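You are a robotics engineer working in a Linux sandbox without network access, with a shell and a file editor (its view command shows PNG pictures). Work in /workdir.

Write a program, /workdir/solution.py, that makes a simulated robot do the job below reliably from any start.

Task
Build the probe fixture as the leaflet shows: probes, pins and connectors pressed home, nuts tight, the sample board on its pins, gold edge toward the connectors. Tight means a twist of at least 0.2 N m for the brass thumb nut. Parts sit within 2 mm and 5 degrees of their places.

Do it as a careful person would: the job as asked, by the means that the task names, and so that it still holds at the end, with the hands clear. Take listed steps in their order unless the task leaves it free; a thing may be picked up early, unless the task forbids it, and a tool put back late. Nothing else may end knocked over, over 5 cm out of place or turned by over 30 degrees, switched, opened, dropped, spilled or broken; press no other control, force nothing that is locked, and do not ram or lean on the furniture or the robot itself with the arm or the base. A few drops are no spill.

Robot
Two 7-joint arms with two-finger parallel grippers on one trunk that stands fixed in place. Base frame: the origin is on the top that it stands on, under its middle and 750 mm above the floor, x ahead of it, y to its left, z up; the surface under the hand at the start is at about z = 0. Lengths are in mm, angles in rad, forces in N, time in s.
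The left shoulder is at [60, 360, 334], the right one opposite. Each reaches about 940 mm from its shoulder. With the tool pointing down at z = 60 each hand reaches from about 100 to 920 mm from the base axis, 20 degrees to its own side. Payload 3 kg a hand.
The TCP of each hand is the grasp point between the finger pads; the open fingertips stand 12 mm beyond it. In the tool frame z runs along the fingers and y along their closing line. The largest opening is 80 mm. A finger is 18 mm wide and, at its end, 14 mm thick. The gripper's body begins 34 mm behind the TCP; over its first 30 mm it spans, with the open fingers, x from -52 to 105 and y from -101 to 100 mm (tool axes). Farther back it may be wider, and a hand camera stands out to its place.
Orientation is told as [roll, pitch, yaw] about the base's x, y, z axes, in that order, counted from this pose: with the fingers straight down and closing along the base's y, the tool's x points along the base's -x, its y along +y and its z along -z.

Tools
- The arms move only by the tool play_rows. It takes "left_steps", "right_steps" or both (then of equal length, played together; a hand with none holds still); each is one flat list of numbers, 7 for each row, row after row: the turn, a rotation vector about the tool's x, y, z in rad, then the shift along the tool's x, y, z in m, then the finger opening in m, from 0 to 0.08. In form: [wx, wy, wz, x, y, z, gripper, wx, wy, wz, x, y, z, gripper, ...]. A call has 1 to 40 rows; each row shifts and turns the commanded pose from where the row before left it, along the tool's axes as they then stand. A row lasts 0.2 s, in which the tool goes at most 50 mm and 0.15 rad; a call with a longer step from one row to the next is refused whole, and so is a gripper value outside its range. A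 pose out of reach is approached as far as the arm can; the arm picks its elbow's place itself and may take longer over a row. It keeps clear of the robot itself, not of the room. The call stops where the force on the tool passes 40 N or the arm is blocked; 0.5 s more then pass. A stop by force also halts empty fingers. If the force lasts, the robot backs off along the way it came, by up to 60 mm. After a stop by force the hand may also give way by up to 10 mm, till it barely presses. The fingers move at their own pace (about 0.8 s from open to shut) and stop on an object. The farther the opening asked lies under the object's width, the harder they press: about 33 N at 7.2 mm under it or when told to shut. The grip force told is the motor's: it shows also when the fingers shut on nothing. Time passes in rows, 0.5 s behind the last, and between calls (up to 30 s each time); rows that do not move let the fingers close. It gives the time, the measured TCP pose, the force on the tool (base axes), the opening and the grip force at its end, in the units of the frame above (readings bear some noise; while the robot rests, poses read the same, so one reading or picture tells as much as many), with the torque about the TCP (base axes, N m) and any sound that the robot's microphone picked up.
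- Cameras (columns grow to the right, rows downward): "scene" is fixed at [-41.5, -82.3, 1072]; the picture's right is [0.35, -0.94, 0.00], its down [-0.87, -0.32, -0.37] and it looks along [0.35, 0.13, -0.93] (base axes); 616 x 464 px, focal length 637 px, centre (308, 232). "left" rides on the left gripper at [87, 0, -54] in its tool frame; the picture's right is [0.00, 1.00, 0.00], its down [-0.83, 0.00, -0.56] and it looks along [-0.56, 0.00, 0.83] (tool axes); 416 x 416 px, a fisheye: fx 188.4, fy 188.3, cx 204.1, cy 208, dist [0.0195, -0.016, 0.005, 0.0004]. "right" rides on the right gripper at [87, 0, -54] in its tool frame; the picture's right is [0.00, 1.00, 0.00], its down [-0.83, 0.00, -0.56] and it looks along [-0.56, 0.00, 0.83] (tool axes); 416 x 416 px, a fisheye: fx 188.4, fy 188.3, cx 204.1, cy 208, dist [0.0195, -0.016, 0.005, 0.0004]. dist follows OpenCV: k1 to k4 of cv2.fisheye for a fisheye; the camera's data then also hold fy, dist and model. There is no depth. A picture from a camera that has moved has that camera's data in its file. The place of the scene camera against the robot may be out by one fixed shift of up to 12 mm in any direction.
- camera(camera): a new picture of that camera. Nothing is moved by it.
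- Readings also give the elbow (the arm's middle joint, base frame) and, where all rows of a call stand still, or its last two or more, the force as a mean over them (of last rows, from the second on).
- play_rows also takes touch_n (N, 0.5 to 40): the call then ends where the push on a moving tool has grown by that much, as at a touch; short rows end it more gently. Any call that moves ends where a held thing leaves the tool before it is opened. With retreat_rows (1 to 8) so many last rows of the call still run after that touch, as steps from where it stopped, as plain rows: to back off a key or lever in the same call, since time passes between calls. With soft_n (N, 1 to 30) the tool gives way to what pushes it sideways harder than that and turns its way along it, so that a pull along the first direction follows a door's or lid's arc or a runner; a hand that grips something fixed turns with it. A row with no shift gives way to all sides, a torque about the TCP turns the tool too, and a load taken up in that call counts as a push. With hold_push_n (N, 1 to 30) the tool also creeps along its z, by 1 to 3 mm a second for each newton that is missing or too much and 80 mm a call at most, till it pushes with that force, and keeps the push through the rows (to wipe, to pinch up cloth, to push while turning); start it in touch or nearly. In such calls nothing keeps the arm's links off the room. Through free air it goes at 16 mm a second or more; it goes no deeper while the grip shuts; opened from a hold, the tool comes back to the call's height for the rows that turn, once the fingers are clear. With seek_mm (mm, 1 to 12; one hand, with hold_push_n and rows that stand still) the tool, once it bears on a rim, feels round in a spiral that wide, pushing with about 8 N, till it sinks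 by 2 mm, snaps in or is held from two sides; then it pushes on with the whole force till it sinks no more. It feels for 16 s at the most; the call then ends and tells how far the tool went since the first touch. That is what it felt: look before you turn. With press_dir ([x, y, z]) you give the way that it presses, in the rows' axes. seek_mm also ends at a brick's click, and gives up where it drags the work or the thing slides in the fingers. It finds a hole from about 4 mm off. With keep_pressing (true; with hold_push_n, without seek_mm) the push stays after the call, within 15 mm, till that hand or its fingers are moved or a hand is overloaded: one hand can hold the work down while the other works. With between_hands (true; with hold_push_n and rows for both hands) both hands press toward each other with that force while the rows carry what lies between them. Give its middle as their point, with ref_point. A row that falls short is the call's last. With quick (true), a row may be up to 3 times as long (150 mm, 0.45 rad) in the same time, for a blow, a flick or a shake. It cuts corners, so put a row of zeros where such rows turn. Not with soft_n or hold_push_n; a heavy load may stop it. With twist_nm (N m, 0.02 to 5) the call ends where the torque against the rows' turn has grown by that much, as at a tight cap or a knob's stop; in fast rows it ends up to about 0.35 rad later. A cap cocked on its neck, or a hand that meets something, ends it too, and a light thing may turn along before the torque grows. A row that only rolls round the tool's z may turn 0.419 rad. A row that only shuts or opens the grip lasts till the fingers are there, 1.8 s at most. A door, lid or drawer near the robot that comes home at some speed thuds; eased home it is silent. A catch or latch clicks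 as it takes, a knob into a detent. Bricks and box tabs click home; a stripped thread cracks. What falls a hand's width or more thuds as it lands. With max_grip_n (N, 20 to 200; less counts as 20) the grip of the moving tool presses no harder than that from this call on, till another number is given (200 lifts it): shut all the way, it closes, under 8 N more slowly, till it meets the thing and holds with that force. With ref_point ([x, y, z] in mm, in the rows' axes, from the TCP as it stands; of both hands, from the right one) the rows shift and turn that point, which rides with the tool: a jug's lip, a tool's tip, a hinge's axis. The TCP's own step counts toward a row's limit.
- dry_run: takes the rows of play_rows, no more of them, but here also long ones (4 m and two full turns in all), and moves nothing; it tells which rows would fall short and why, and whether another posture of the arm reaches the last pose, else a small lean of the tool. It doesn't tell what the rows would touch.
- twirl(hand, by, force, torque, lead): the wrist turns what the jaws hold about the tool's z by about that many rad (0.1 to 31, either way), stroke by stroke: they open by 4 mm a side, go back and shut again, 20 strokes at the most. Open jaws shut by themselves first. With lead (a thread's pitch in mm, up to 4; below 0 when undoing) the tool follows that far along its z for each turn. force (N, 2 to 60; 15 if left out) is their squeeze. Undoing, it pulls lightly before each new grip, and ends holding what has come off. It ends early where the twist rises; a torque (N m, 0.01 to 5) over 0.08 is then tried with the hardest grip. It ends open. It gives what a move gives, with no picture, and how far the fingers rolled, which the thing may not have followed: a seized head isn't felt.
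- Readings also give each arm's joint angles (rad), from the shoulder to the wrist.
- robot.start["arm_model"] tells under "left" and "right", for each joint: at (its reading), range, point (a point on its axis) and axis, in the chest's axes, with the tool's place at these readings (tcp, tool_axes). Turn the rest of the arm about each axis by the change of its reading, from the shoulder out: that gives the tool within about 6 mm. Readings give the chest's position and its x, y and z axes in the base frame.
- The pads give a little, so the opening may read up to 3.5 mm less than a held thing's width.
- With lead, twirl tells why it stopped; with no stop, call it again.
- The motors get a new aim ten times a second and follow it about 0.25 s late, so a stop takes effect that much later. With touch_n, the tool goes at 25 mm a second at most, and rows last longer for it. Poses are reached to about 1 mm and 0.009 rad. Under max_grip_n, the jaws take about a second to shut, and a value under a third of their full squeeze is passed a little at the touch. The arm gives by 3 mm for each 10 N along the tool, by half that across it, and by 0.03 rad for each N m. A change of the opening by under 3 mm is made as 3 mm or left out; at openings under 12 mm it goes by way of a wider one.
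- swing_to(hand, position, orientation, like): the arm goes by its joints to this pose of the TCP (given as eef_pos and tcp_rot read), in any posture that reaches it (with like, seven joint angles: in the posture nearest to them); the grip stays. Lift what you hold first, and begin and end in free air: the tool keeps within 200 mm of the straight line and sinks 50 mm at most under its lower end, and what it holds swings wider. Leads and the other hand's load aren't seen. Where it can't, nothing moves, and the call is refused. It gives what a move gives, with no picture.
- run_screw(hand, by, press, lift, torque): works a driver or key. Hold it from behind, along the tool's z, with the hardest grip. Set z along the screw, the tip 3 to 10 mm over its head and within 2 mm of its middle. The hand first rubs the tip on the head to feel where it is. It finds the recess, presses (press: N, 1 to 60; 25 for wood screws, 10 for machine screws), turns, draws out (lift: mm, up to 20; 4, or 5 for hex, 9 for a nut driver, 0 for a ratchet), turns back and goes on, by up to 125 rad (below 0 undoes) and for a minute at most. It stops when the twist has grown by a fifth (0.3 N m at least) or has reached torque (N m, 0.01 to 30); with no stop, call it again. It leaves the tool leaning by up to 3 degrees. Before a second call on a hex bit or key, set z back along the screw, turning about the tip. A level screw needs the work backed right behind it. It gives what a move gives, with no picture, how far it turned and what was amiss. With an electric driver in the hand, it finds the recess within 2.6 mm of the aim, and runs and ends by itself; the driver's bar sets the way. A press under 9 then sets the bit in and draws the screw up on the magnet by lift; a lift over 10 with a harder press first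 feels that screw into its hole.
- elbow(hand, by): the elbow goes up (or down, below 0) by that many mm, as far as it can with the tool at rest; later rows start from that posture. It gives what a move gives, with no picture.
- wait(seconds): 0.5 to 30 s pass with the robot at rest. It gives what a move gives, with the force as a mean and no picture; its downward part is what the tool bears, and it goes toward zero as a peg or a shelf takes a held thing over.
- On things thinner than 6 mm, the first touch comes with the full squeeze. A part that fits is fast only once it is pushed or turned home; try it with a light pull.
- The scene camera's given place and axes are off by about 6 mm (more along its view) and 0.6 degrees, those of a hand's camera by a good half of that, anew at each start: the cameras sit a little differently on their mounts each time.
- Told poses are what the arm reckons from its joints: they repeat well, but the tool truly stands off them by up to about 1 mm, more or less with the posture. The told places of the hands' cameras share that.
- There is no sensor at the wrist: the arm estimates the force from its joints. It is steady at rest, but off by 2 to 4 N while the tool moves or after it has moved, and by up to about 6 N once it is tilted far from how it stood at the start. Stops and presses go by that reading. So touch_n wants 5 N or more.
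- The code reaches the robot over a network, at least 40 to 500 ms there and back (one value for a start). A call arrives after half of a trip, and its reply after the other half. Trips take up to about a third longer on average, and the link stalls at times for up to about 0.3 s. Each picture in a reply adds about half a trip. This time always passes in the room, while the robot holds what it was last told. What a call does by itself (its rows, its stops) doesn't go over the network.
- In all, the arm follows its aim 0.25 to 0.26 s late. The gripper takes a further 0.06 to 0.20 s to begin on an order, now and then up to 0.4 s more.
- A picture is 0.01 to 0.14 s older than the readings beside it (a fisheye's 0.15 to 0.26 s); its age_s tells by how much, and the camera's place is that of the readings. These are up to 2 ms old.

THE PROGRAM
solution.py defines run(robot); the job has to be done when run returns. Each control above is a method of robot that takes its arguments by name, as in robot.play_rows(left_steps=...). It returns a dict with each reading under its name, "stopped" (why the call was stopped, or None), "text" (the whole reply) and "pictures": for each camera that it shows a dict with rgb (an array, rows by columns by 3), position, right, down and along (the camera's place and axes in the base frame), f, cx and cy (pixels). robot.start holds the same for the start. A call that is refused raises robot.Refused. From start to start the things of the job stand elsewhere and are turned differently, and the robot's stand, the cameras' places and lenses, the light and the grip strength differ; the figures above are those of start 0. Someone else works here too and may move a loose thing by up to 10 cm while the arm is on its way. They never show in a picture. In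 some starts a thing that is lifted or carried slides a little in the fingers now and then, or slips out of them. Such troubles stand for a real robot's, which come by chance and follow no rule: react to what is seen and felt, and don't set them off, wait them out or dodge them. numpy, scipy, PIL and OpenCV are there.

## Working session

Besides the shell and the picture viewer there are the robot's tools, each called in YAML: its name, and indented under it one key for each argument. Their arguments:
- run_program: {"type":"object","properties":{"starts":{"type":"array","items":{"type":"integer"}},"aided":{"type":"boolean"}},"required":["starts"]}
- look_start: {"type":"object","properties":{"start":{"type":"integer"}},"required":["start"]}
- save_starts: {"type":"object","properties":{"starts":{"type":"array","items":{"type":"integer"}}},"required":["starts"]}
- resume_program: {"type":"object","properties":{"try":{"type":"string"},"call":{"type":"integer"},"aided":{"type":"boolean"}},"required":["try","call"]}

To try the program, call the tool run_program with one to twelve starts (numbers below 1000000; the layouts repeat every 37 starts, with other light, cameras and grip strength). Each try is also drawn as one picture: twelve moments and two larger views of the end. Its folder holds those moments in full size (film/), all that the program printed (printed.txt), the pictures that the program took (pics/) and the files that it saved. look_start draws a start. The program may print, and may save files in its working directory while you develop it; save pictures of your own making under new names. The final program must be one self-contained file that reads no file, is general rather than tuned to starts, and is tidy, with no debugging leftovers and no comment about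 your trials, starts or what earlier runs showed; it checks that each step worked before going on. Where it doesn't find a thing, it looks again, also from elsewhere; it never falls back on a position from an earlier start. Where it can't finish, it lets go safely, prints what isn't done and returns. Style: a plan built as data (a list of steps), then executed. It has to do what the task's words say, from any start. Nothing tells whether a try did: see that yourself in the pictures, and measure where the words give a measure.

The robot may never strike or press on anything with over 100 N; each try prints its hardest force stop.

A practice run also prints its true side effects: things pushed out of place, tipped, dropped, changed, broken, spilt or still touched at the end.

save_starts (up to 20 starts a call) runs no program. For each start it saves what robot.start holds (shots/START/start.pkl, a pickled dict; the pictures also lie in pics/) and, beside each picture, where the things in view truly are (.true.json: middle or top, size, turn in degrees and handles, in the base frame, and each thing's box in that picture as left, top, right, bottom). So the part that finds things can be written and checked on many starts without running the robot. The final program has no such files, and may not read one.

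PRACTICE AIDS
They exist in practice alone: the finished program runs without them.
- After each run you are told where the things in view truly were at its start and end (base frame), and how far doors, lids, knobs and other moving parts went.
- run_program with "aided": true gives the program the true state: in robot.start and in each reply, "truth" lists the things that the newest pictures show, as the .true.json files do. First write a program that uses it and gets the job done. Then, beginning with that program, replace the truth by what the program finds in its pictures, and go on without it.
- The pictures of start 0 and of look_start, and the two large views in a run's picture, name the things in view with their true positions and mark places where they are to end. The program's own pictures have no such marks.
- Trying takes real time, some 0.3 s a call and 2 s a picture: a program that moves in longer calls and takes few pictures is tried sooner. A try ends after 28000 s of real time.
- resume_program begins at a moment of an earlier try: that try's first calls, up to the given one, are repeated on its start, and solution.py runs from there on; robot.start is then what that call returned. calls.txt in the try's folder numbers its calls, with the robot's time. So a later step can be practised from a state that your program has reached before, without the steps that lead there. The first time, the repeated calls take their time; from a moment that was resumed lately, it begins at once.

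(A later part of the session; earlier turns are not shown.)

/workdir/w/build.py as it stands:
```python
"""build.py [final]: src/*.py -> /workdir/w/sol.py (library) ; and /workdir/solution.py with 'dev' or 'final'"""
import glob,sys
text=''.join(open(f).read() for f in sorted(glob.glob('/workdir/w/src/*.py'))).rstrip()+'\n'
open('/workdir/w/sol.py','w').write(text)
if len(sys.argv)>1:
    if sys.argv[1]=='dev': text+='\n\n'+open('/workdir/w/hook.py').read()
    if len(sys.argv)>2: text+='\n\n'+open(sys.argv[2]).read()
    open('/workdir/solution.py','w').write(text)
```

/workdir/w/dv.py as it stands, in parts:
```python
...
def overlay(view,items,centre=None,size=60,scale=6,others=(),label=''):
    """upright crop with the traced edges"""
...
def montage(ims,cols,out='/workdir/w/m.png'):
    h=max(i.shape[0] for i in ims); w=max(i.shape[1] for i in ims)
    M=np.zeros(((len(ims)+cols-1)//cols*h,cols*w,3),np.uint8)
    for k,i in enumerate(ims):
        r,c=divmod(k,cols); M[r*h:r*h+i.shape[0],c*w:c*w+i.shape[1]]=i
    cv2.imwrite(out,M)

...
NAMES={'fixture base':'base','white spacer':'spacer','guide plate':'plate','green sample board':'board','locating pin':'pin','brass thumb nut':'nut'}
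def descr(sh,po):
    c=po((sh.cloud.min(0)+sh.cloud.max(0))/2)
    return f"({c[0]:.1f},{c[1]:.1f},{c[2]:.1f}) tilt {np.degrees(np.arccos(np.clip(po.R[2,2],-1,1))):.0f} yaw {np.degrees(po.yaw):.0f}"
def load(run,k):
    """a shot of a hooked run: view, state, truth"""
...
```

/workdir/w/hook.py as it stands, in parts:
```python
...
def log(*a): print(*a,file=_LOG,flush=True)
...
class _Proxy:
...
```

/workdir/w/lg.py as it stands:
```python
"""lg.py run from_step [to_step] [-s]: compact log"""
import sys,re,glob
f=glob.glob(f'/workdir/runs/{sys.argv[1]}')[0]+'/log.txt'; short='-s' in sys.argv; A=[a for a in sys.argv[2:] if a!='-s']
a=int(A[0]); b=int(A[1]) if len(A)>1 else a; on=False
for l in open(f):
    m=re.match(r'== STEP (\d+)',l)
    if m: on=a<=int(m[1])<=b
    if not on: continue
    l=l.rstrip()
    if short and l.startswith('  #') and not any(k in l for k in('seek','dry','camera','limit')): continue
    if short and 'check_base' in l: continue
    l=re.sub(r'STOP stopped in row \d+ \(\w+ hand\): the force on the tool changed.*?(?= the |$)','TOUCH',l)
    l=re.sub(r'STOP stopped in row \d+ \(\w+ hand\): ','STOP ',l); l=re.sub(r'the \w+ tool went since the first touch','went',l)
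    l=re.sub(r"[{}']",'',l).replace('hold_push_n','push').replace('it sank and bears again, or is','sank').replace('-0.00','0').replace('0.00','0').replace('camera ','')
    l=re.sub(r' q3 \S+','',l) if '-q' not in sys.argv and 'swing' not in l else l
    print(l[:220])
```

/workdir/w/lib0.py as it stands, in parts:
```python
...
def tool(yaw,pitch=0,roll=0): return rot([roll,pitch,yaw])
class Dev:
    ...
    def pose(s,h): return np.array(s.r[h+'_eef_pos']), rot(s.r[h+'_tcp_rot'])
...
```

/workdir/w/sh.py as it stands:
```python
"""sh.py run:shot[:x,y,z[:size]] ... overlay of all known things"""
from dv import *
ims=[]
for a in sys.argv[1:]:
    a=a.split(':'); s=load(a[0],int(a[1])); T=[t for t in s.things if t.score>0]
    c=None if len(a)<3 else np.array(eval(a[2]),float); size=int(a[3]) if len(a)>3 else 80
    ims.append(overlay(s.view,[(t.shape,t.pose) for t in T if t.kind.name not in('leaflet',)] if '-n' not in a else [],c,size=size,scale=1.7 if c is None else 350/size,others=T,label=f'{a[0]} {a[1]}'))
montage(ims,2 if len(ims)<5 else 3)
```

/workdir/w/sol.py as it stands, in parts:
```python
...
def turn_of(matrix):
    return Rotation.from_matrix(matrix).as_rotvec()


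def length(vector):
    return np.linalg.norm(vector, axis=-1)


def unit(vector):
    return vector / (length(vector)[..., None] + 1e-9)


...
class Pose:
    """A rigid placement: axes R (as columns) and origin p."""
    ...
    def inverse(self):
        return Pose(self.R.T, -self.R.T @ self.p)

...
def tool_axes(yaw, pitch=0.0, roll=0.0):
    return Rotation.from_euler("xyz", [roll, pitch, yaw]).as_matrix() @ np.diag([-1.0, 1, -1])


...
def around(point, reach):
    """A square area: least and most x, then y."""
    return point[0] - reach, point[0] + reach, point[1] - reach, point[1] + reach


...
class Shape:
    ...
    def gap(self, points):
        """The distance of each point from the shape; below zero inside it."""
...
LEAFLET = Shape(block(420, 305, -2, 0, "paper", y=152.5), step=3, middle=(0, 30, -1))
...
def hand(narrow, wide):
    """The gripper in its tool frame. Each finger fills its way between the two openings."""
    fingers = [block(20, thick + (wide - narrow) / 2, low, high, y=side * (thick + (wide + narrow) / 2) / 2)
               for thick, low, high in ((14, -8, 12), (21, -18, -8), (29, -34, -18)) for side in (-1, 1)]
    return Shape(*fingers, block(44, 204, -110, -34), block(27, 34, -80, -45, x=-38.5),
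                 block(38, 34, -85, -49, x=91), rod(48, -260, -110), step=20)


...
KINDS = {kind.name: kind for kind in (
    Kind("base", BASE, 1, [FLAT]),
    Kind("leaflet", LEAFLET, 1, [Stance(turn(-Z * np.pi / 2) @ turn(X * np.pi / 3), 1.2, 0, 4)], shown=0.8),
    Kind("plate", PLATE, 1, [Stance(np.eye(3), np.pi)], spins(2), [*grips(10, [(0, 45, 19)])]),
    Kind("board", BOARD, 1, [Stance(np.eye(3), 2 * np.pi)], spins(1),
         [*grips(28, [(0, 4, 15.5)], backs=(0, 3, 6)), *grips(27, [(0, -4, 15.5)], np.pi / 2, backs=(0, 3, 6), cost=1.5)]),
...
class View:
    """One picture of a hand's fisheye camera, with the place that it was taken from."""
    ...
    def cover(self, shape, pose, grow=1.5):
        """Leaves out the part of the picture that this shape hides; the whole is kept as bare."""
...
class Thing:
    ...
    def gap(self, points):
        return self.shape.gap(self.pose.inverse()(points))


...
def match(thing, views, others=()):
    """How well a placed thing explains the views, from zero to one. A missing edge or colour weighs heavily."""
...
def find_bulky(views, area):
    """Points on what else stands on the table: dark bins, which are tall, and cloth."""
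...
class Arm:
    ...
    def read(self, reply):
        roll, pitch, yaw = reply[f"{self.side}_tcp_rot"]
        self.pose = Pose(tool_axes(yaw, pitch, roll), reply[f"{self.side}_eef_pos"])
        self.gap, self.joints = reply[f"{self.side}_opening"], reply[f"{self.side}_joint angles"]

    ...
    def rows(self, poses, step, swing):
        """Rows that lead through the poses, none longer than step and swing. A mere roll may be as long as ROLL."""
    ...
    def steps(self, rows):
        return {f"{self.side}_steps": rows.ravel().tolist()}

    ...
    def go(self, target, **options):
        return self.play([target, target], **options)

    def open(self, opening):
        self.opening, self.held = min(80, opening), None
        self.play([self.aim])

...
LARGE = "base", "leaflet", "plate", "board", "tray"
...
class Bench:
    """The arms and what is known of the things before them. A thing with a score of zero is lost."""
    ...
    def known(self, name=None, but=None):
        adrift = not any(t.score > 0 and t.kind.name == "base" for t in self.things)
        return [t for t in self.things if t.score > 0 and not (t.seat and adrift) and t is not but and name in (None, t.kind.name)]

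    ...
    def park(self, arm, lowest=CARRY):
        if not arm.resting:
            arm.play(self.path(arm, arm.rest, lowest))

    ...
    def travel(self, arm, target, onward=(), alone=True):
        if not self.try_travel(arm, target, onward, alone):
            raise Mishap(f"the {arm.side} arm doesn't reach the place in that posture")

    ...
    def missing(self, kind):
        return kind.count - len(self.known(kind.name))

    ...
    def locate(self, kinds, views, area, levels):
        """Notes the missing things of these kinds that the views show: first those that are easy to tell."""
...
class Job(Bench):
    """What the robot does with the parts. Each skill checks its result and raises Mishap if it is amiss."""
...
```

```bash
cd /workdir; f(){ echo "-- $1 $2"; python3 w/lg.py 024_start$1 $2 | sed -n '/^HOLD/,$p' | grep -v "check_base\|shot\| [0-9]r  (" | cut -c1-150 | sed 's/Mz[-0-9.]* //; s/q7 [-0-9.]*//; s/check_seat.*TRUE/seat TRUE/' | uniq | tail -n +2| head -$3; }; f 10 1 6; f 2 2 17; f 20 1 8; f 7 2 7; f 7 4 6; f 8 1 11; f 8 6 7; f 9 4 24; f 9 6 10
```

```text
-- 10 1
HOLD (253.8,208.9,78.0) t0.2 y108.3 TRUE (255,209,77) t0 y-116 tcp in part (0.3,-0.0,25.9) lean (0.0,-0.0) best 0.39
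  #76 143s r 9r touch_n: 6 (254.0,208.8,70.5) (0,0,1.89) F (2,0,-1) o9.7 g34  TOUCH
  #77 145s r 8r push: 18 (253.6,210.7,67.0) (0,0,1.89) F (-3,-8,17) o9.9 g34 
  #78 155s r 8r push: 18, seek_mm: 3 (253.0,208.4,62.0) (-0.05,-0.02,1.89) F (2,-2,2) o9.9 g34  STOP it sank and bears again, or i went
   seat TRUE (254,209,59) t2 y-117
-- 2 2
HOLD (318.7,136.5,77.5) t0.4 y104.7 TRUE (318,137,77) t1 y-30 tcp in part (-1.0,0.1,24.3) lean (0.0,0.0) best 0.41
  #124 232s r 9r touch_n: 6 (318.7,136.2,67.3) (0,0.01,1.83) F (2,1,-2) o9.9 g30  TOUCH
  #125 234s r 8r push: 18 (318.0,137.3,63.5) (0,0,1.83) F (0,-5,18) o9.9 g30 
  #126 241s r 8r push: 18, seek_mm: 3 (318.6,134.0,63.4) (-0.02,-0.01,1.83) F (0,-1,1) o9.9 g30  STOP it sank and bears again, or i we
HOLD (317.9,137.4,80.7) t0.1 y104.9 TRUE (318,137,79) t5 y-29 tcp in part (-1.0,0.0,21.0) lean (0.0,0.0) best 0.36
  #131 247s r 9r touch_n: 6 (318.4,136.5,68.4) (0,0,1.83) F (0,1,0) o9.9 g30  TOUCH
  #133 250s r 9r touch_n: 6 (318.1,137.1,68.6) (0,0,1.84) F (-0,1,1) o9.9 g30  TOUCH
  #135 253s r 9r touch_n: 6 (318.8,134.5,67.9) (0,0,1.84) F (0,1,0) o9.9 g30  TOUCH
  #137 256s r 9r touch_n: 6 (318.2,138.5,68.7) (0.01,-0.01,1.83) F (1,0,-1) o9.9 g30  TOUCH
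  #139 258s r 9r touch_n: 6 (318.9,134.6,67.8) (0,0,1.84) F (-1,-1,1) o9.9 g31  TOUCH
  #141 261s r 9r touch_n: 6 (318.8,134.9,68.1) (0,0,1.83) F (0,0,1) o9.9 g30  TOUCH
  #142 264s r 8r push: 18 (318.5,135.4,58.4) (0,0,1.83) F (-1,-7,17) o9.9 g30   heard: snap
   seat TRUE (318,137,59) t1 y-30
-- 20 1
HOLD (317.7,192.8,78.0) t0.2 y105.2 TRUE (318,194,77) t0 y-121 tcp in part (0.2,0.1,27.1) lean (-0.0,0.0) best 0.31
  #76 149s r 9r touch_n: 6 (317.8,193.6,74.5) (0,0,1.84) F (0,-0,0) o9.9 g29  TOUCH
  #78 152s r 9r touch_n: 6 (316.8,193.4,74.4) (0,0,1.84) F (1,-0,-1) o9.9 g29  TOUCH
  #80 154s r 9r touch_n: 6 (317.7,192.2,71.0) (0,0,1.84) F (-0,-0,-1) o9.9 g29  TOUCH
  #81 157s r 8r push: 18 (317.7,194.0,67.8) (0,0,1.84) F (-4,-3,17) o9.9 g29 
  #82 163s r 8r push: 18, seek_mm: 3 (317.1,191.8,62.5) (-0.04,0,1.84) F (0,-1,-0) o9.9 g29  STOP it sank and bears again, or i went: 
   seat TRUE (318,193,59) t2 y-119
-- 7 2
HOLD (255.8,171.1,77.3) t0.2 y108.0 TRUE (255,170,76) t0 y-116 tcp in part (0.2,0.1,27.2) lean (0.0,-0.0) best 0.33
  #112 214s r 9r touch_n: 6 (254.9,171.2,74.1) (0,0,1.89) F (-1,-0,1) o9.9 g32  TOUCH
  #114 218s r 9r touch_n: 6 (254.9,172.3,71.1) (0.01,0,1.89) F (0,-0,-0) o9.9 g32  TOUCH
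  #115 220s r 8r push: 18 (254.7,173.6,68.9) (0.01,0,1.90) F (-5,-4,17) o9.9 g32 
  #116 229s r 8r push: 18, seek_mm: 3 (254.7,170.7,63.1) (-0.03,-0.02,1.90) F (-0,1,0) o9.9 g32  STOP it sank and bears again, or i wen
   seat TRUE (254,170,59) t1 y-117
-- 7 4
HOLD (281.0,179.9,78.2) t0.2 y33.5 TRUE (281,179,78) t0 y168 tcp in part (0.0,-0.1,27.1) lean (0.0,-0.0) best 0.42
  #153 292s r 9r touch_n: 6 (281.7,179.8,70.0) (0,0,0.58) F (2,-2,-0) o9.9 g32  TOUCH
  #154 294s r 8r push: 18 (282.8,181.1,67.0) (0,-0.01,0.58) F (-1,-7,18) o9.9 g32 
  #155 301s r 8r push: 18, seek_mm: 3 (282.0,179.1,62.2) (0.04,-0.03,0.58) F (-0,-1,2) o9.9 g33  STOP it sank and bears again, or i went
   seat TRUE (281,179,59) t1 y169
-- 8 1
HOLD (317.7,244.0,78.5) t0.2 y105.0 TRUE (318,243,78) t0 y-135 tcp in part (-0.4,0.1,27.0) lean (-0.0,0.0) best 0.36
  #76 129s r 9r touch_n: 6 (317.7,243.4,73.2) (0,0,1.83) F (-2,1,0) o9.7 g36  TOUCH
  #78 132s r 9r touch_n: 6 (317.2,244.6,73.5) (0,0,1.83) F (-3,-0,-0) o9.7 g35  TOUCH
  #80 134s r 9r touch_n: 6 (317.6,243.4,73.0) (0,0.01,1.83) F (-3,-0,-0) o9.7 g35  TOUCH
  #82 137s r 9r touch_n: 6 (317.2,244.3,73.0) (0,0,1.83) F (-2,0,-0) o9.7 g35  TOUCH
  #84 140s r 9r touch_n: 6 (318.5,241.7,73.4) (0,0,1.83) F (-1,1,0) o9.7 g35  TOUCH
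  #86 143s r 9r touch_n: 6 (317.3,243.4,69.3) (-0.01,0,1.83) F (-0,2,-1) o9.7 g35  TOUCH
  #87 145s r 8r push: 18 (317.1,245.2,66.6) (-0.01,0,1.83) F (-5,-3,17) o9.7 g35 
  #88 152s r 8r push: 18, seek_mm: 3 (316.4,242.7,61.3) (-0.05,-0.02,1.83) F (-2,0,0) o9.7 g35  STOP it sank and bears again, or i wen
   seat TRUE (317,243,59) t2 y-130
-- 8 6
HOLD (352.1,215.6,78.4) t0.2 y-59.6 TRUE (353,215,78) t0 y-10 tcp in part (0.2,-0.0,26.8) lean (-0.0,0.0) best 0.35
  #185 314s r 9r touch_n: 6 (351.7,215.4,73.0) (0,0,2.10) F (-1,-0,1) o9.9 g35  TOUCH
  #187 317s r 9r touch_n: 6 (351.5,216.0,72.7) (0,0.01,2.09) F (-1,-0,1) o9.9 g35  TOUCH
  #188 320s r 8r push: 18 (351.1,216.8,66.6) (0,0,2.09) F (-5,-6,17) o9.9 g35 
  #189 327s r 8r push: 18, seek_mm: 3 (351.1,214.3,61.4) (-0.05,-0.01,2.10) F (-0,0,2) o9.7 g35  STOP it sank and bears again, or i wen
   seat TRUE (352,214,59) t2 y-15
-- 9 4
HOLD (317.2,114.0,76.3) t0.3 y-89.9 TRUE (317,114,75) t0 y-74 tcp in part (0.2,-0.0,22.3) lean (-0.0,-0.0) best 0.29
  #127 273s l 9r touch_n: 6 (318.1,114.7,69.4) (0,0,-1.57) F (0,1,1) o9.9 g28  TOUCH
  #129 277s l 9r touch_n: 6 (317.8,113.8,69.2) (0,0,-1.58) F (-2,0,2) o9.9 g28  TOUCH
  #131 280s l 9r touch_n: 6 (316.8,115.3,69.6) (0,0,-1.57) F (-2,-1,1) o9.9 g28  TOUCH
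  #133 284s l 9r touch_n: 6 (318.4,113.2,69.0) (0,0,-1.57) F (-1,1,2) o9.9 g28  TOUCH
  #135 288s l 9r touch_n: 6 (317.7,116.2,69.3) (0,0,-1.58) F (-1,0,0) o9.9 g28  TOUCH
  #137 291s l 9r touch_n: 6 (318.5,114.8,69.5) (0,0,-1.57) F (-1,-0,0) o9.9 g28  TOUCH
  #138 294s l 8r push: 18 (318.3,112.3,66.4) (0.01,0,-1.57) F (-4,-3,16) o9.9 g28 
  #139 302s l 8r push: 18, seek_mm: 3 (318.1,109.0,63.5) (0.01,0,-1.57) F (-1,-1,5) o9.9 g28  STOP sank went: [-0.3, -3.2, -3.1]
HOLD (317.7,115.0,76.0) t0.1 y-90.1 TRUE (318,113,78) t20 y-73 tcp in part (0.2,0.0,22.3) lean (-0.0,-0.0) best 0.27
  #144 310s l 9r touch_n: 6 (317.7,115.4,64.8) (0,0,-1.57) F (-0,1,2) o9.9 g28  TOUCH
  #145 313s l 8r push: 18 (318.2,116.5,56.4) (0,0,-1.57) F (-2,9,16) o9.9 g28 
  #146 324s l 8r push: 18, seek_mm: 4 (316.6,123.6,50.5) (0,-0.02,-1.56) F (-1,1,1) o9.9 g28  STOP sank went: [-1.7, 7.3, -5.9]
HOLD (318.3,115.8,77.7) t0.2 y-89.9 TRUE (318,113,82) t29 y-73 tcp in part (0.2,-0.2,22.3) lean (-0.0,-0.0) best 0.29
  #151 334s l 9r touch_n: 6 (317.1,114.9,58.7) (0,0,-1.57) F (-0,1,0) o9.9 g28  TOUCH
  #152 337s l 8r push: 18 (317.3,115.1,58.3) (0,0,-1.57) F (-4,4,16) o9.9 g28 
  #153 339s l 8r push: 18, seek_mm: 6 (317.3,115.0,58.4) (0,0,-1.57) F (0,0,1) o9.9 g28  STOP the force on the tool passed i went: [0.0
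DO set_down
  #156 346s l 12r  (141.5,13.3,71.3) (0,0.01,-2.10) F (-1,-0,0) o9.9 g28 
  #157 351s l 19r touch_n: 6 (141.6,13.3,18.9) (0,0.01,-2.09) F (-1,0,2) o9.9 g28 
MISHAP the blue probe didnt go home
DO hunt
  #164 363s l swing_to hand: left, position: [136.65366052433563, 4.521207770309549, 159.96742728766353], orientation: [0.0, 0.0, -2.0943951023931957]
  #166 368s l 18r  (132.8,19.0,110.5) (0,0,2.62) F (-1,0,1) o79.9 g0 
-- 9 6
  #215 480s r swing_to hand: right, position: [260.1, -740.0, 340.0], orientation: [0.0, 0.0, 0.0], like: [-1.0863183977578734, -0.649, -0.0, 2.402, -
  #217 488s r 27r  (351.6,-62.4,309.4) (0.01,-0.79,1.56) F (-2,-0,-0) o21.4 g0 
  #220 493s r 5r touch_n: 6 (351.2,-23.8,270.0) (0.01,-0.79,1.56) F (-1,1,0) o21.4 g0 
  #224 505s l 27r  (260.9,740.3,342.3) (0,0.01,0) F (-1,1,-0) o16.5 g0 
  #226 510s r 15r  (351.7,114.8,160.4) (0,0,1.05) F (-1,1,-1) o9.6 g28 
HOLD (351.7,114.6,153.4) t0.3 y-119.9 TRUE (352,114,154) t1 y-104 tcp in part (-0.2,-0.0,29.6) lean (0.0,0.0) best 0.36
HOLD (351.3,114.6,78.0) t0.0 y-120.0 TRUE (351,114,78) t1 y-104 tcp in part (-0.1,-0.1,29.5) lean (0.0,0.0) best 0.29
  #231 519s r 9r touch_n: 6 (351.8,116.4,71.9) (0,0,1.05) F (1,2,2) o9.6 g28  TOUCH
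  #232 522s r 8r push: 18 (351.9,116.4,69.4) (0,0,1.05) F (-5,-1,18) o9.6 g28 
  #233 530s r 8r push: 18, seek_mm: 3 (352.0,114.8,70.4) (0.01,-0.01,1.05) F (-0,1,3) o9.6 g28  STOP it sank and bears again, or i went
```

```bash
cd /workdir/w; cat > extra.py <<'E'
def run(robot):
    robot=_Proxy(robot); job=Job(robot); _ST['job']=job
    for a in job.arms: job.park(a,340)
    R,L=job.arms
    for arm,spots in ((R,[(150,-80),(150,10),(150,100),(150,190),(150,270)]),(L,[(150,60),(150,-60),(150,-200)])):
        for i,(x,y) in enumerate(spots):
            out=unit(np.array([x,y,0])-arm.shoulder*[1,1,0]); side=np.cross(Z,out); az=np.arctan2(out[1],out[0])
            t=Pose(tool_axes(az-arm.sign*np.pi/4+(0.8 if i%2 else -0.5)),(x,y,40)); arm.opening=0
            job.travel(arm,t); arm.go(t+-32*Z,step=3,touch_n=6); z=arm.pose.p[2]; t=Pose(t.R,(x,y,z))
            for lam in (0,0.3,0.6,0,0.3,0.6):
                arm.go(t+4*Z,step=4); arm.go(t+-0.5*Z,step=1,touch_n=6); p0=arm.pose; a0=arm.aim
                d=-6*(Z+lam*out); rows=arm.rows([a0+d,a0+d,a0+d],1,0.1); r=robot.play_rows(**arm.steps(rows)); arm.read(r); arm.aim=a0+d
                F=np.array(r[arm.side+'_wrist_force']); m=arm.pose.p-p0.p; w=turn_of(arm.pose.R@p0.R.T)
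                print(arm.side,'reach %.0f lam %.1f  Fz %.1f Fout %.1f Fside %.1f  out %.2f side %.2f dz %.2f  rot side %.3f out %.3f'%(length((t.p-arm.shoulder)[:2]),lam,F[2],F@out,F@side,m@out,m@side,m[2],w@side,w@out),np.round(arm.joints,2),r['stopped'] or '')
            arm.go(t+30*Z)
E
python3 build.py dev extra.py
```

```text
(no output)
```

run_program:
  starts: [0]
  aided: true

```text
start 0: the program crashed; ended at 204 s after 93 calls; force stops 2, the hardest at 40 N; side effects: none; picture: runs/025_start0/film.png
truly, at the start (base frame, mm): fixture base middle [316.0, 130.0, 40.0], turned -172.0 degrees; white spacer middle [412.0, -135.0, 22.0], turned 73.0 degrees; white spacer middle [377.0, -108.0, 22.0], turned -92.0 degrees; white spacer middle [375.0, -158.0, 22.0], turned -92.0 degrees; white spacer middle [398.0, -227.0, 22.0], turned -39.0 degrees; guide plate middle [403.0, 441.0, 25.0], turned -176.0 degrees; green sample board middle [332.0, 311.0, 28.0], turned 6.0 degrees; red probe middle [237.0, -153.0, 32.0], turned -92.0 degrees; blue probe middle [240.0, -53.0, 32.0], turned -92.0 degrees; red probe middle [283.0, -155.0, 32.0], turned -92.0 degrees; blue probe middle [239.0, -103.0, 32.0], turned -92.0 degrees; blue probe middle [285.0, -105.0, 32.0], turned -92.0 degrees; red probe middle [286.0, -55.0, 32.0], turned -92.0 degrees; locating pin middle [235.0, -203.0, 38.0], turned -92.0 degrees; locating pin middle [281.0, -205.0, 38.0], turned -92.0 degrees; grey connector middle [423.0, -89.0, 25.0], turned -92.0 degrees
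truly, at the end (base frame, mm): fixture base middle [316.0, 130.0, 40.0], turned -172.0 degrees; white spacer middle [412.0, -135.0, 22.0], turned 73.0 degrees; white spacer middle [377.0, -108.0, 22.0], turned -92.0 degrees; white spacer middle [375.0, -158.0, 22.0], turned -92.0 degrees; white spacer middle [398.0, -227.0, 22.0], turned -39.0 degrees; guide plate middle [403.0, 441.0, 25.0], turned -176.0 degrees; green sample board middle [332.0, 311.0, 28.0], turned 6.0 degrees; blue probe middle [240.0, -53.0, 32.0], turned -92.0 degrees; blue probe middle [239.0, -103.0, 32.0], turned -92.0 degrees; red probe middle [286.0, -55.0, 32.0], turned -92.0 degrees; grey connector middle [423.0, -89.0, 25.0], turned -92.0 degrees; green connector middle [440.0, -203.0, 21.0], turned -167.0 degrees; brass thumb nut middle [332.0, -56.0, 15.0], turned -92.0 degrees; brass thumb nut middle [331.0, -106.0, 15.0], turned -92.0 degrees; brass thumb nut middle [329.0, -156.0, 15.0], turned -92.0 degrees; brass thumb nut middle [327.0, -206.0, 15.0], turned -92.0 degrees
13  0.38  0.09  2.7  -0.52  0.06 -1.2 ] 
right reach 469 lam 0.0  Fz 20.7 Fout -5.1 Fside -0.3  out 0.02 side -0.10 dz -0.10  rot side 0.003 out 0.001 [ 1.    0.51  0.28  2.42 -0.56  0.26  0.13] 
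right reach 469 lam 0.3  Fz 20.1 Fout -1.0 Fside -1.3  out 0.02 side -0.10 dz 0.00  rot side 0.000 out 0.000 [ 1.    0.51  0.28  2.42 -0.56  0.26  0.13] 
right reach 469 lam 0.6  Fz 15.5 Fout 4.0 Fside 0.2  out -0.10 side -0.02 dz 0.00  rot side -0.007 out 0.001 [ 1.    0.51  0.28  2.43 -0.56  0.25  0.13] 
right reach 469 lam 0.0  Fz 21.8 Fout -7.2 Fside -3.1  out 0.02 side -0.10 dz -0.10  rot side 0.002 out 0.000 [ 1.    0.51  0.28  2.42 -0.56  0.26  0.12] 
right reach 469 lam 0.3  Fz 18.0 Fout -0.8 Fside -1.6  out 0.00 side 0.00 dz -0.10  rot side -0.002 out 0.001 [ 1.    0.51  0.28  2.42 -0.56  0.26  0.13] 
right reach 469 lam 0.6  Fz 14.7 Fout 3.6 Fside -0.8  out 0.00 side 0.00 dz 0.00  rot side -0.005 out 0.000 [ 1.    0.51  0.28  2.42 -0.56  0.26  0.13] 
right reach 557 lam 0.0  Fz 17.1 Fout -5.5 Fside -1.8  out 0.31 side -0.05 dz -0.10  rot side 0.002 out -0.000 [ 0.88  0.7   0.48  2.1  -0.68  0.49 -1.12] 
right reach 557 lam 0.3  Fz 16.7 Fout 1.3 Fside -1.4  out 0.00 side 0.00 dz -0.10  rot side -0.001 out 0.000 [ 0.88  0.7   0.48  2.11 -0.69  0.48 -1.12] 
right reach 557 lam 0.6  Fz 15.7 Fout 4.3 Fside -0.2  out -0.30 side -0.05 dz 0.10  rot side -0.005 out 0.000 [ 0.88  0.7   0.48  2.11 -0.69  0.48 -1.11] 
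right reach 557 lam 0.0  Fz 18.4 Fout -5.6 Fside -0.9  out 0.30 side 0.05 dz -0.10  rot side 0.002 out -0.000 [ 0.87  0.7   0.48  2.1  -0.69  0.49 -1.12] 
right reach 557 lam 0.3  Fz 18.0 Fout -0.6 Fside -3.6  out 0.00 side 0.00 dz 0.00  rot side 0.000 out 0.000 [ 0.87  0.7   0.48  2.1  -0.69  0.49 -1.12] 
right reach 557 lam 0.6  Fz 15.5 Fout 3.5 Fside -2.0  out -0.20 side -0.03 dz 0.10  rot side -0.003 out -0.001 [ 0.87  0.7   0.48  2.11 -0.69  0.48 -1.11] 
Traceback (most recent call last):
  File "solution.py", line 1713, in run
    job.travel(arm,t); arm.go(t+-32*Z,step=3,touch_n=6); z=arm.pose.p[2]; t=Pose(t.R,(x,y,z))
    ~~~~~~~~~~^^^^^^^
  File "solution.py", line 1127, in travel
    raise Mishap(f"the {arm.side} arm doesn't reach the place in that posture")
<run_path>.Mishap: the right arm doesn't reach the place in that posture
```

```bash
cd /workdir; cut -c1-105 runs/025_start0/printed.txt | head -13
```

```text
right reach 294 lam 0.0  Fz 23.8 Fout -0.3 Fside 0.9  out 0.10 side 0.03 dz 0.00  rot side 0.001 out 0.00
right reach 294 lam 0.3  Fz 24.0 Fout 3.6 Fside 1.0  out 0.00 side 0.00 dz 0.00  rot side -0.001 out 0.00
right reach 294 lam 0.6  Fz 23.1 Fout 9.6 Fside 0.0  out -0.06 side 0.19 dz -0.20  rot side -0.005 out -0
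right reach 294 lam 0.0  Fz 25.1 Fout -1.2 Fside -0.8  out 0.00 side 0.00 dz 0.00  rot side 0.000 out 0.0
right reach 294 lam 0.3  Fz 27.6 Fout 3.2 Fside 0.2  out 0.00 side 0.00 dz 0.00  rot side -0.001 out 0.00
right reach 294 lam 0.6  Fz 22.7 Fout 11.6 Fside -0.2  out 0.00 side 0.00 dz -0.10  rot side -0.003 out 0
right reach 381 lam 0.0  Fz 24.0 Fout -5.1 Fside -1.2  out 0.00 side 0.00 dz 0.00  rot side -0.000 out -0
right reach 381 lam 0.3  Fz 21.0 Fout -2.2 Fside -3.2  out -0.02 side 0.10 dz 0.00  rot side -0.002 out -
right reach 381 lam 0.6  Fz 16.3 Fout 4.3 Fside -2.6  out -0.32 side 0.03 dz 0.00  rot side -0.005 out 0.
right reach 381 lam 0.0  Fz 23.9 Fout -5.2 Fside -0.9  out 0.00 side 0.00 dz 0.00  rot side 0.000 out 0.0
right reach 381 lam 0.3  Fz 22.1 Fout -2.9 Fside -3.6  out 0.00 side 0.00 dz 0.00  rot side -0.002 out 0.
right reach 381 lam 0.6  Fz 17.8 Fout 4.3 Fside -1.4  out -0.29 side -0.07 dz 0.00  rot side -0.005 out 0
right reach 469 lam 0.0  Fz 20.7 Fout -5.1 Fside -0.3  out 0.02 side -0.10 dz -0.10  rot side 0.003 out 0
```

```bash
cd /workdir/w; cat > nuts.py <<'E'
import sys,re,glob,numpy as np
for d in sorted(glob.glob(f'/workdir/runs/{sys.argv[1]}')):
    for blk in open(d+'/log.txt').read().split('== STEP ')[1:]:
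        k=int(blk.split()[0])
        if not 16<=k<=19: continue
        prev=None; tot=0; s=''; q3=0
        for l in blk.split('\n'):
            if l.startswith('MISHAP'): s+=' !'
            if 'check_seat: nut' in l and tot>1 and 'z' not in s[-8:]: s+=' z'+l.split(',')[2].split(')')[0]
            m=re.match(r"  #\d+ \d+s(?: cpu\d+)? (\w) \d+r (\{.*?\})? ?\((.*?)\) \((.*?)\) F \((.*?)\) Mz(\S+) o(\S+) g(\S+) q7 (\S+) q3 (\S+)",l)
            if not m: continue
            yaw=eval(m[4])[2]
            if m[2] and 'twist' in m[2]:
                a=(prev-yaw+0.3)%(2*np.pi)-0.3; tot+=a; q3=max(q3,abs(float(m[10])))
                if 'STOP' in l or '0.23' in m[2]: s+=f" {'c' if '0.23' in m[2] else 'S'}{'' if 'STOP' in l else '-'}({a:.1f},{mz}>{m[6]})@{tot:.0f}"
            prev=yaw; mz=m[6]; g=m[8] if float(m[8])>5 else locals().get('g')
        print(d.split('_')[-1],k,f'g{g} q3 {q3:.1f}',s[:230])
E
python3 nuts.py '02[34]*'
```

```text
start0 16 g32 q3 0.9  S(2.9,-0.09>-0.02)@35 c(0.2,-0.03>-0.18)@35 z77.4
start0 17 g34 q3 0.6  ! ! ! S(2.9,-0.02>0.02)@41 c-(0.6,0.07>0.08)@42 S(0.4,-0.24>0.02)@42 c(0.1,0.05>-0.14)@42 z77.6
start0 18 g33 q3 0.4  S(0.1,-0.20>-0.07)@35 c(0.1,-0.28>-0.28)@35 z76.7
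start0 19 g33 q3 0.8  S(0.1,-0.14>0.10)@35 c(0.1,-0.09>-0.06)@35 z77.4
start24 16 g31 q3 0.5  S(3.2,-0.08>0.03)@35 c(0.0,-0.03>-0.18)@35 z76.6
start24 17 g31 q3 0.5  S(2.9,-0.04>-0.13)@35 c(0.0,-0.03>-0.07)@35 z77.1
start24 18 g31 q3 0.7  S(0.9,-0.06>-0.14)@36 c(0.1,-0.15>-0.09)@36 z77.7
start24 19 g31 q3 0.6  ! ! ! ! ! S(2.7,-0.14>-0.04)@36 c(0.2,0.05>-0.12)@37 z77.1
start6 16 g23 q3 2.4  S(0.9,-0.04>0.24)@11 c(0.3,0.05>0.15)@11 z80.9 ! ! ! ! ! ! ! ! ! ! ! !
start7 16 g33 q3 0.4  S(3.2,-0.12>0.18)@19 c-(0.6,-0.03>-0.20)@20 S(0.4,-0.18>0.22)@36 c(0.0,0.08>0.07)@36 z77.7
start7 17 g32 q3 0.4  S(3.2,-0.02>-0.03)@35 c(0.0,-0.20>-0.04)@35 z76.5
start7 18 g31 q3 0.3  S(3.1,0.02>-0.27)@35 c(0.0,0.09>0.16)@35 z76.8
start7 19 g32 q3 0.5  S(0.2,-0.10>0.11)@35 c(0.2,-0.02>-0.15)@36 z77.3
start9 16 g28 q3 0.6  S(0.1,0.05>-0.04)@35 c(0.4,-0.06>0.00)@36 z76.6
start9 17 g28 q3 0.3  S(2.5,-0.12>0.10)@2 c-(0.6,-0.01>0.11)@3 S(1.6,-0.04>-0.09)@37 c(0.5,0.00>-0.03)@37 z77.6
start9 18 g28 q3 1.0  ! ! S(0.4,0.07>0.37)@36 c(0.3,0.19>0.16)@36 z77.3
start9 19 g28 q3 0.6  S(0.2,-0.06>-0.05)@35 c(0.5,-0.15>-0.33)@36 z77.5
```

```bash
cd /workdir/w; grep -n "NOTE grey\|NOTE leaf\|grasp: grey" ../runs/024_start7/log.txt ../runs/024_start10/log.txt | cut -c1-170; grep -n "shot" ../runs/024_start7/log.txt | sed -n '14,22p' | cut -c1-60; python3 sh.py 024_start7:15:533,-87,28:70 024_start7:17:533,-87,28:70 024_start10:15:409,-71,14:50 024_start10:13:409,-71,14:50
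```

```text
../runs/024_start7/log.txt:36:NOTE leaflet 0.61 (632.2,116.6,101.7) t60.0 y-97.2
../runs/024_start7/log.txt:76:NOTE grey connector 0.55 (533.5,-86.7,28.0) t39.5 y166.7 TRUE (427,-40,25) t0 y-90
../runs/024_start7/log.txt:322:   grasp: grey connector 0.08 (533.4,-85.9,28.0) t39.6 y165.7 TRUE (427,-40,25) t0 y-90
../runs/024_start7/log.txt:329:NOTE grey connector 0.44 (427.6,-39.5,25.7) t0.0 y-90.0 TRUE (427,-40,25) t0 y-90
../runs/024_start7/log.txt:333:   grasp: grey connector 0.66 (427.7,-39.3,25.4) t0.2 y-90.3 TRUE (427,-40,25) t0 y-90
../runs/024_start10/log.txt:38:NOTE leaflet 0.81 (643.7,223.8,102.6) t60.0 y-83.5
../runs/024_start10/log.txt:67:NOTE grey connector 0.58 (409.3,-71.5,14.5) t90.0 y-111.5 TRUE (402,-69,14) t90 y68
45:  #53 89s camera left shot 13
47:  #56 93s camera left shot 14
49:  #59 96s camera left shot 15
67:  #62 116s camera left shot 16
69:  #65 119s camera left shot 17
72:  #68 133s camera left shot 18
74:  #71 137s camera left shot 19
79:  #74 140s camera left shot 20
81:  #77 145s camera left shot 21
```

View /workdir/w/m.png

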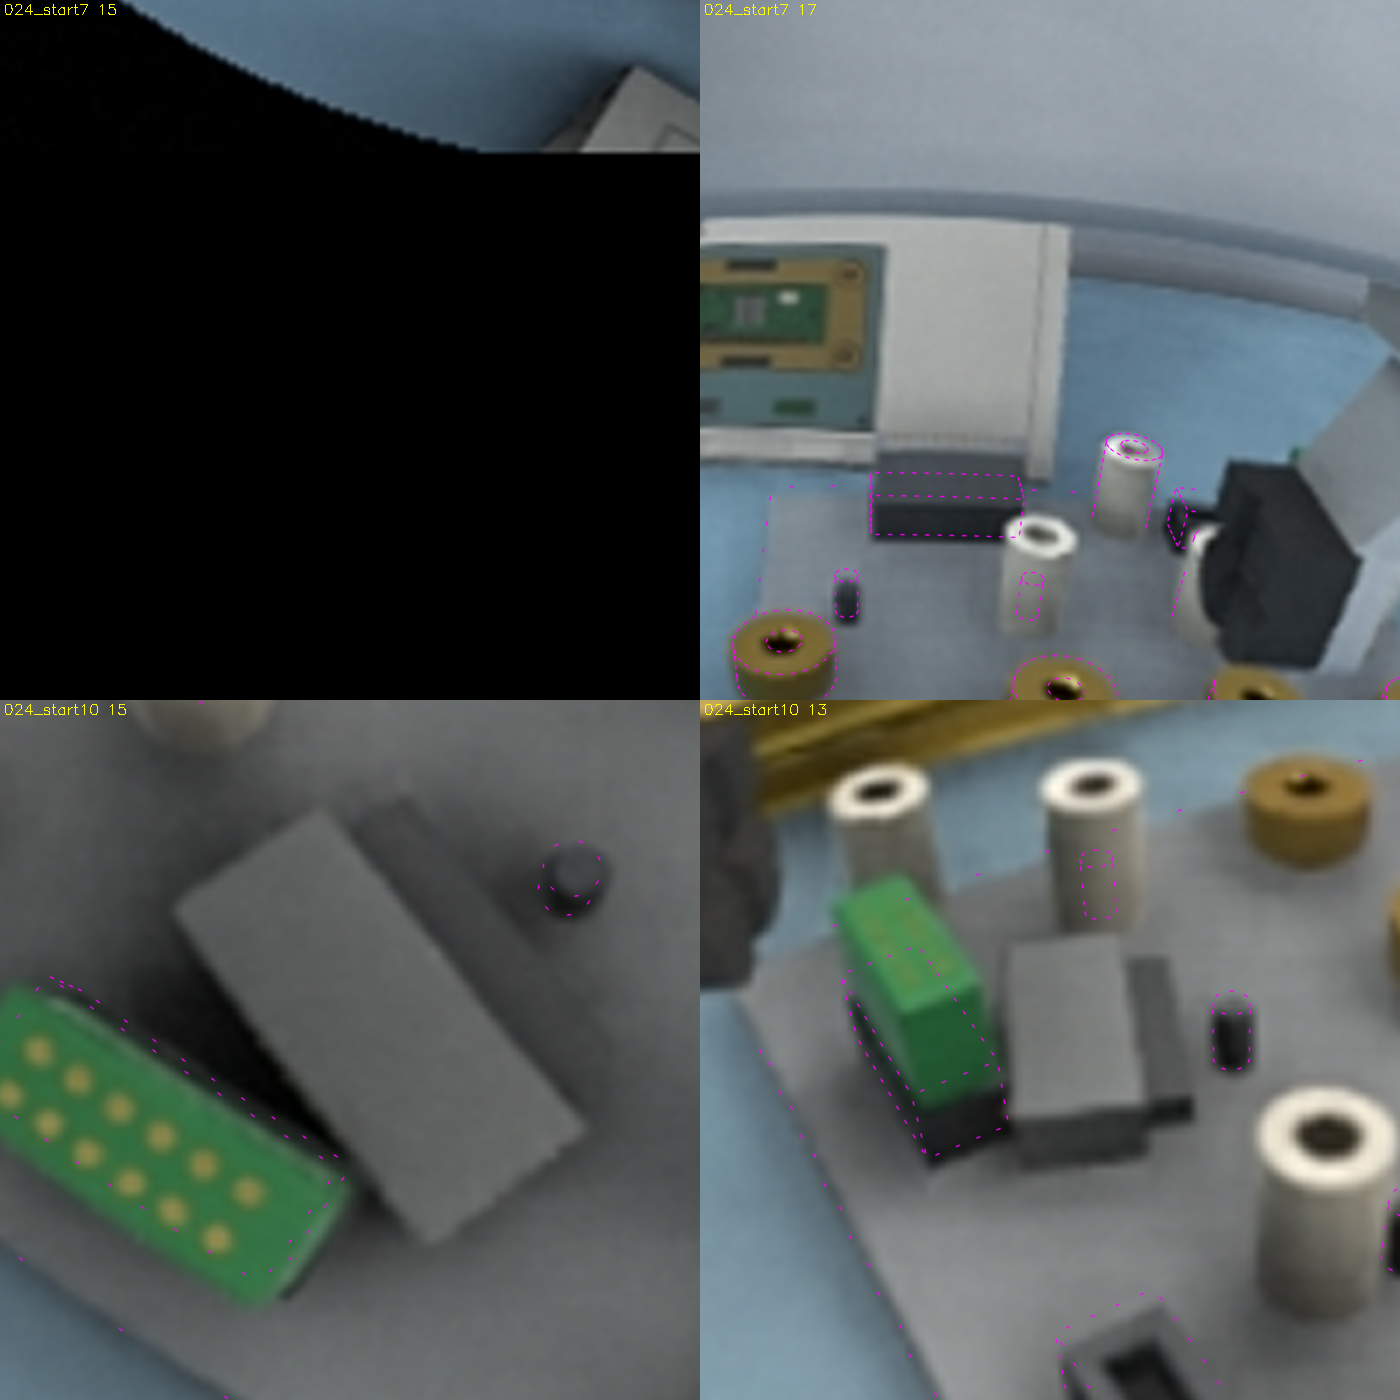

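```bash
cd /workdir/w; cat > t50.py <<'E'
"""t50.py run: replay the small-part survey offline"""
from dv import *
import resource,time,types,re,os
run=sys.argv[1]; log=open(f'/workdir/runs/{run}/log.txt').read().split('== STEP')[1]
# shots before the first small note
head=log.split('NOTE red probe')[0] if 'NOTE red probe' in log else log
n=max(int(k) for k in re.findall(r'shot (\d+)',head))+1
S=[load(run,k) for k in range(n)]; last=pickle.load(open(f'/workdir/runs/{run}/shots/{n-1}.pkl','rb'))
views=[]
for k in range(n):
    s=pickle.load(open(f'/workdir/runs/{run}/shots/{k}.pkl','rb')); d=last['state']['arms'][s['side']=='left']; tool=Pose(*s['pose'])
    v=View(s['pic'],tool@Pose(*d['mount']),d['white']); v.cover(hand(s['gap'],s['gap']),tool,grow=0.5); views.append(v)
T={}
for s in S:
    for t in s.truth or []: T[(t['name'],tuple(t['centre']))]=t
b=Bench.__new__(Bench); b.things=[t for t in S[-1].things if t.kind.name in LARGE]; b.arms=[]
b.bulky=find_bulky(views[:11],(90,620,-700,800))
def show(t,tag):
    c=t.pose((t.shape.cloud.min(0)+t.shape.cloud.max(0))/2); U=[u for u in T.values() if NAMES.get(u['name'],u['name'])==t.kind.name]
    u=min(U,key=lambda u:length(c-u['centre'])) if U else None; off=length(c-u['centre']) if u else -1
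    if tag or off>3 or t.score<0.36 or '-v' in sys.argv: print('  ',tag,t.kind.name,'%.2f'%t.score,descr(t.shape,t.pose),'off %.0f'%off,u and (u['tilt'],u['yaw']))
b.look_closer=lambda t,v:show(t,'CLOSER')
t0=time.process_time(); tray=b.known('tray')[0]
b.locate([k for k in KINDS.values() if k.name not in LARGE],views,np.clip(around(tray.middle,260),(70,70,-700,-700),(540,540,700,700)),[5])
for t in b.things:
    if t.kind.name not in LARGE: show(t,'')
for u in T.values():
    nm=NAMES.get(u['name'],u['name'])
    if nm in KINDS and nm not in LARGE and not any(length(t.middle-u['centre'])<12 for t in b.known(nm)): print('   MISSED',u['name'],u['centre'],u['tilt'],u['yaw'])
print(run,n,'views cpu %.0f'%(time.process_time()-t0),'mem',resource.getrusage(resource.RUSAGE_SELF).ru_maxrss//1024,'missing',{k.name:b.missing(k) for k in KINDS.values() if b.missing(k)})
E
export OMP_NUM_THREADS=1; (for r in 5 3 7 10 2 6; do timeout 200 python3 t50.py 024_start$r; done) > a.txt 2>&1 & (for r in 8 9 12 20 24 26; do timeout 200 python3 t50.py 024_start$r; done) > b.txt 2>&1; wait; cat a.txt b.txt
```

```text
   CLOSER red probe 0.32 (293.9,-2.1,21.1) tilt 162 yaw -124 off 11 (0, -95.0)
   CLOSER spacer 0.41 (72.5,-267.9,16.3) tilt 76 yaw -105 off 340 (0, -95.0)
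   CLOSER spacer 0.40 (379.3,-61.2,22.3) tilt 1 yaw -15 off 1 (0, -95.0)
   CLOSER spacer 0.38 (398.7,3.0,22.4) tilt 1 yaw -21 off 1 (0, 130.0)
    blue probe 0.36 (242.3,-49.9,32.8) tilt 0 yaw -99 off 1 (0, -95.0)
   MISSED white spacer [399.0, 2.0, 22.0] 0 130.0
   MISSED white spacer [380.0, -62.0, 22.0] 0 -95.0
   MISSED blue probe [288.0, -54.0, 32.0] 0 -95.0
   MISSED red probe [292.0, -5.0, 32.0] 0 -95.0
   MISSED grey connector [427.0, -46.0, 25.0] 0 -95.0
024_start5 16 views cpu 97 mem 505 missing {'red probe': 1, 'blue probe': 1, 'spacer': 2, 'grey connector': 1}
   CLOSER spacer 0.36 (70.3,-272.9,15.0) tilt 64 yaw -13 off 342 (0, 178.0)
   CLOSER spacer 0.33 (421.1,-47.2,22.7) tilt 6 yaw -119 off 2 (0, 30.0)
   CLOSER grey connector 0.30 (392.7,-114.1,22.0) tilt 1 yaw 85 off 1 (0, 85.0)
   CLOSER grey connector 0.29 (437.1,-89.3,16.8) tilt 131 yaw 96 off 52 (0, 85.0)
   MISSED white spacer [421.0, -49.0, 22.0] 0 30.0
   MISSED grey connector [392.0, -114.0, 21.0] 0 85.0
024_start3 16 views cpu 78 mem 525 missing {'spacer': 1, 'grey connector': 1}
   CLOSER blue probe 0.37 (244.7,-13.0,21.1) tilt 161 yaw 154 off 11 (0, -90.0)
   CLOSER spacer 0.37 (380.2,-60.6,21.9) tilt 1 yaw -6 off 1 (0, -90.0)
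   CLOSER spacer 0.34 (76.2,-270.2,15.5) tilt 69 yaw -98 off 324 (0, -90.0)
   CLOSER spacer 0.32 (495.2,137.7,30.5) tilt 37 yaw 172 off 228 (0, -90.0)
   CLOSER grey connector 0.37 (534.8,-87.8,27.2) tilt 39 yaw 167 off 118 (0, -90.0)
   CLOSER grey connector 0.29 (443.8,-38.4,17.5) tilt 5 yaw 90 off 18 (0, -90.0)
   MISSED white spacer [381.0, -60.0, 22.0] 0 -90.0
   MISSED blue probe [243.0, -10.0, 32.0] 0 -90.0
   MISSED grey connector [427.0, -40.0, 25.0] 0 -90.0
024_start7 16 views cpu 76 mem 495 missing {'blue probe': 1, 'spacer': 1, 'grey connector': 1}
    grey connector 0.58 (409.3,-71.5,14.5) tilt 90 yaw -111 off 8 (90, 68.0)
024_start10 16 views cpu 22 mem 453 missing {}
   CLOSER spacer 0.37 (372.3,-26.4,23.1) tilt 0 yaw -14 off 1 (0, -5.0)
   MISSED white spacer [372.0, -26.0, 22.0] 0 -5.0
   MISSED white spacer [381.0, 7.0, 22.0] 0 108.0
024_start2 16 views cpu 31 mem 453 missing {'spacer': 2}
024_start6 16 views cpu 15 mem 391 missing {}
024_start8 16 views cpu 9 mem 380 missing {}
024_start9 16 views cpu 43 mem 476 missing {}
   CLOSER spacer 0.36 (393.7,-72.8,22.4) tilt 0 yaw 4 off 1 (0, 16.0)
   CLOSER spacer 0.31 (504.3,60.7,27.9) tilt 40 yaw 156 off 173 (0, 16.0)
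   CLOSER spacer 0.31 (432.9,-135.5,22.5) tilt 1 yaw 6 off 1 (0, 101.0)
   CLOSER spacer 0.30 (380.9,-159.9,22.5) tilt 1 yaw -0 off 0 (0, -90.0)
   MISSED white spacer [394.0, -73.0, 22.0] 0 16.0
   MISSED white spacer [433.0, -136.0, 22.0] 0 101.0
   MISSED white spacer [381.0, -160.0, 22.0] 0 -90.0
024_start12 16 views cpu 13 mem 395 missing {'spacer': 3}
    pin 0.36 (242.6,-160.1,36.8) tilt 0 yaw -85 off 1 (0, -90.0)
024_start20 16 views cpu 34 mem 462 missing {}
   CLOSER spacer 0.40 (380.6,-158.9,22.3) tilt 1 yaw -2 off 1 (0, -90.0)
   MISSED white spacer [381.0, -160.0, 22.0] 0 -90.0
024_start24 16 views cpu 22 mem 392 missing {'spacer': 1}
024_start26 16 views cpu 12 mem 395 missing {}
```

```bash
cd /workdir/w; cat > v2.py <<'E'
from dv import *
s=load('024_start7',20); t=[t for t in s.things if t.kind.name=='grey connector'][0]; L=[t for t in s.things if t.kind.name=='leaflet'][0]
ims=[overlay(load('024_start7',k).view,[(t.shape,t.pose),(LEAFLET,L.pose)],t.middle,size=70,scale=4) for k in (18,19)]
print(L.gap(t.pose(t.shape.cloud)).min(), L.pose.inverse()(t.middle))
montage(ims,2)
E
python3 v2.py
```

```text
-4.192758560271216 [214.15455754  53.96518828 -40.11072755]
```

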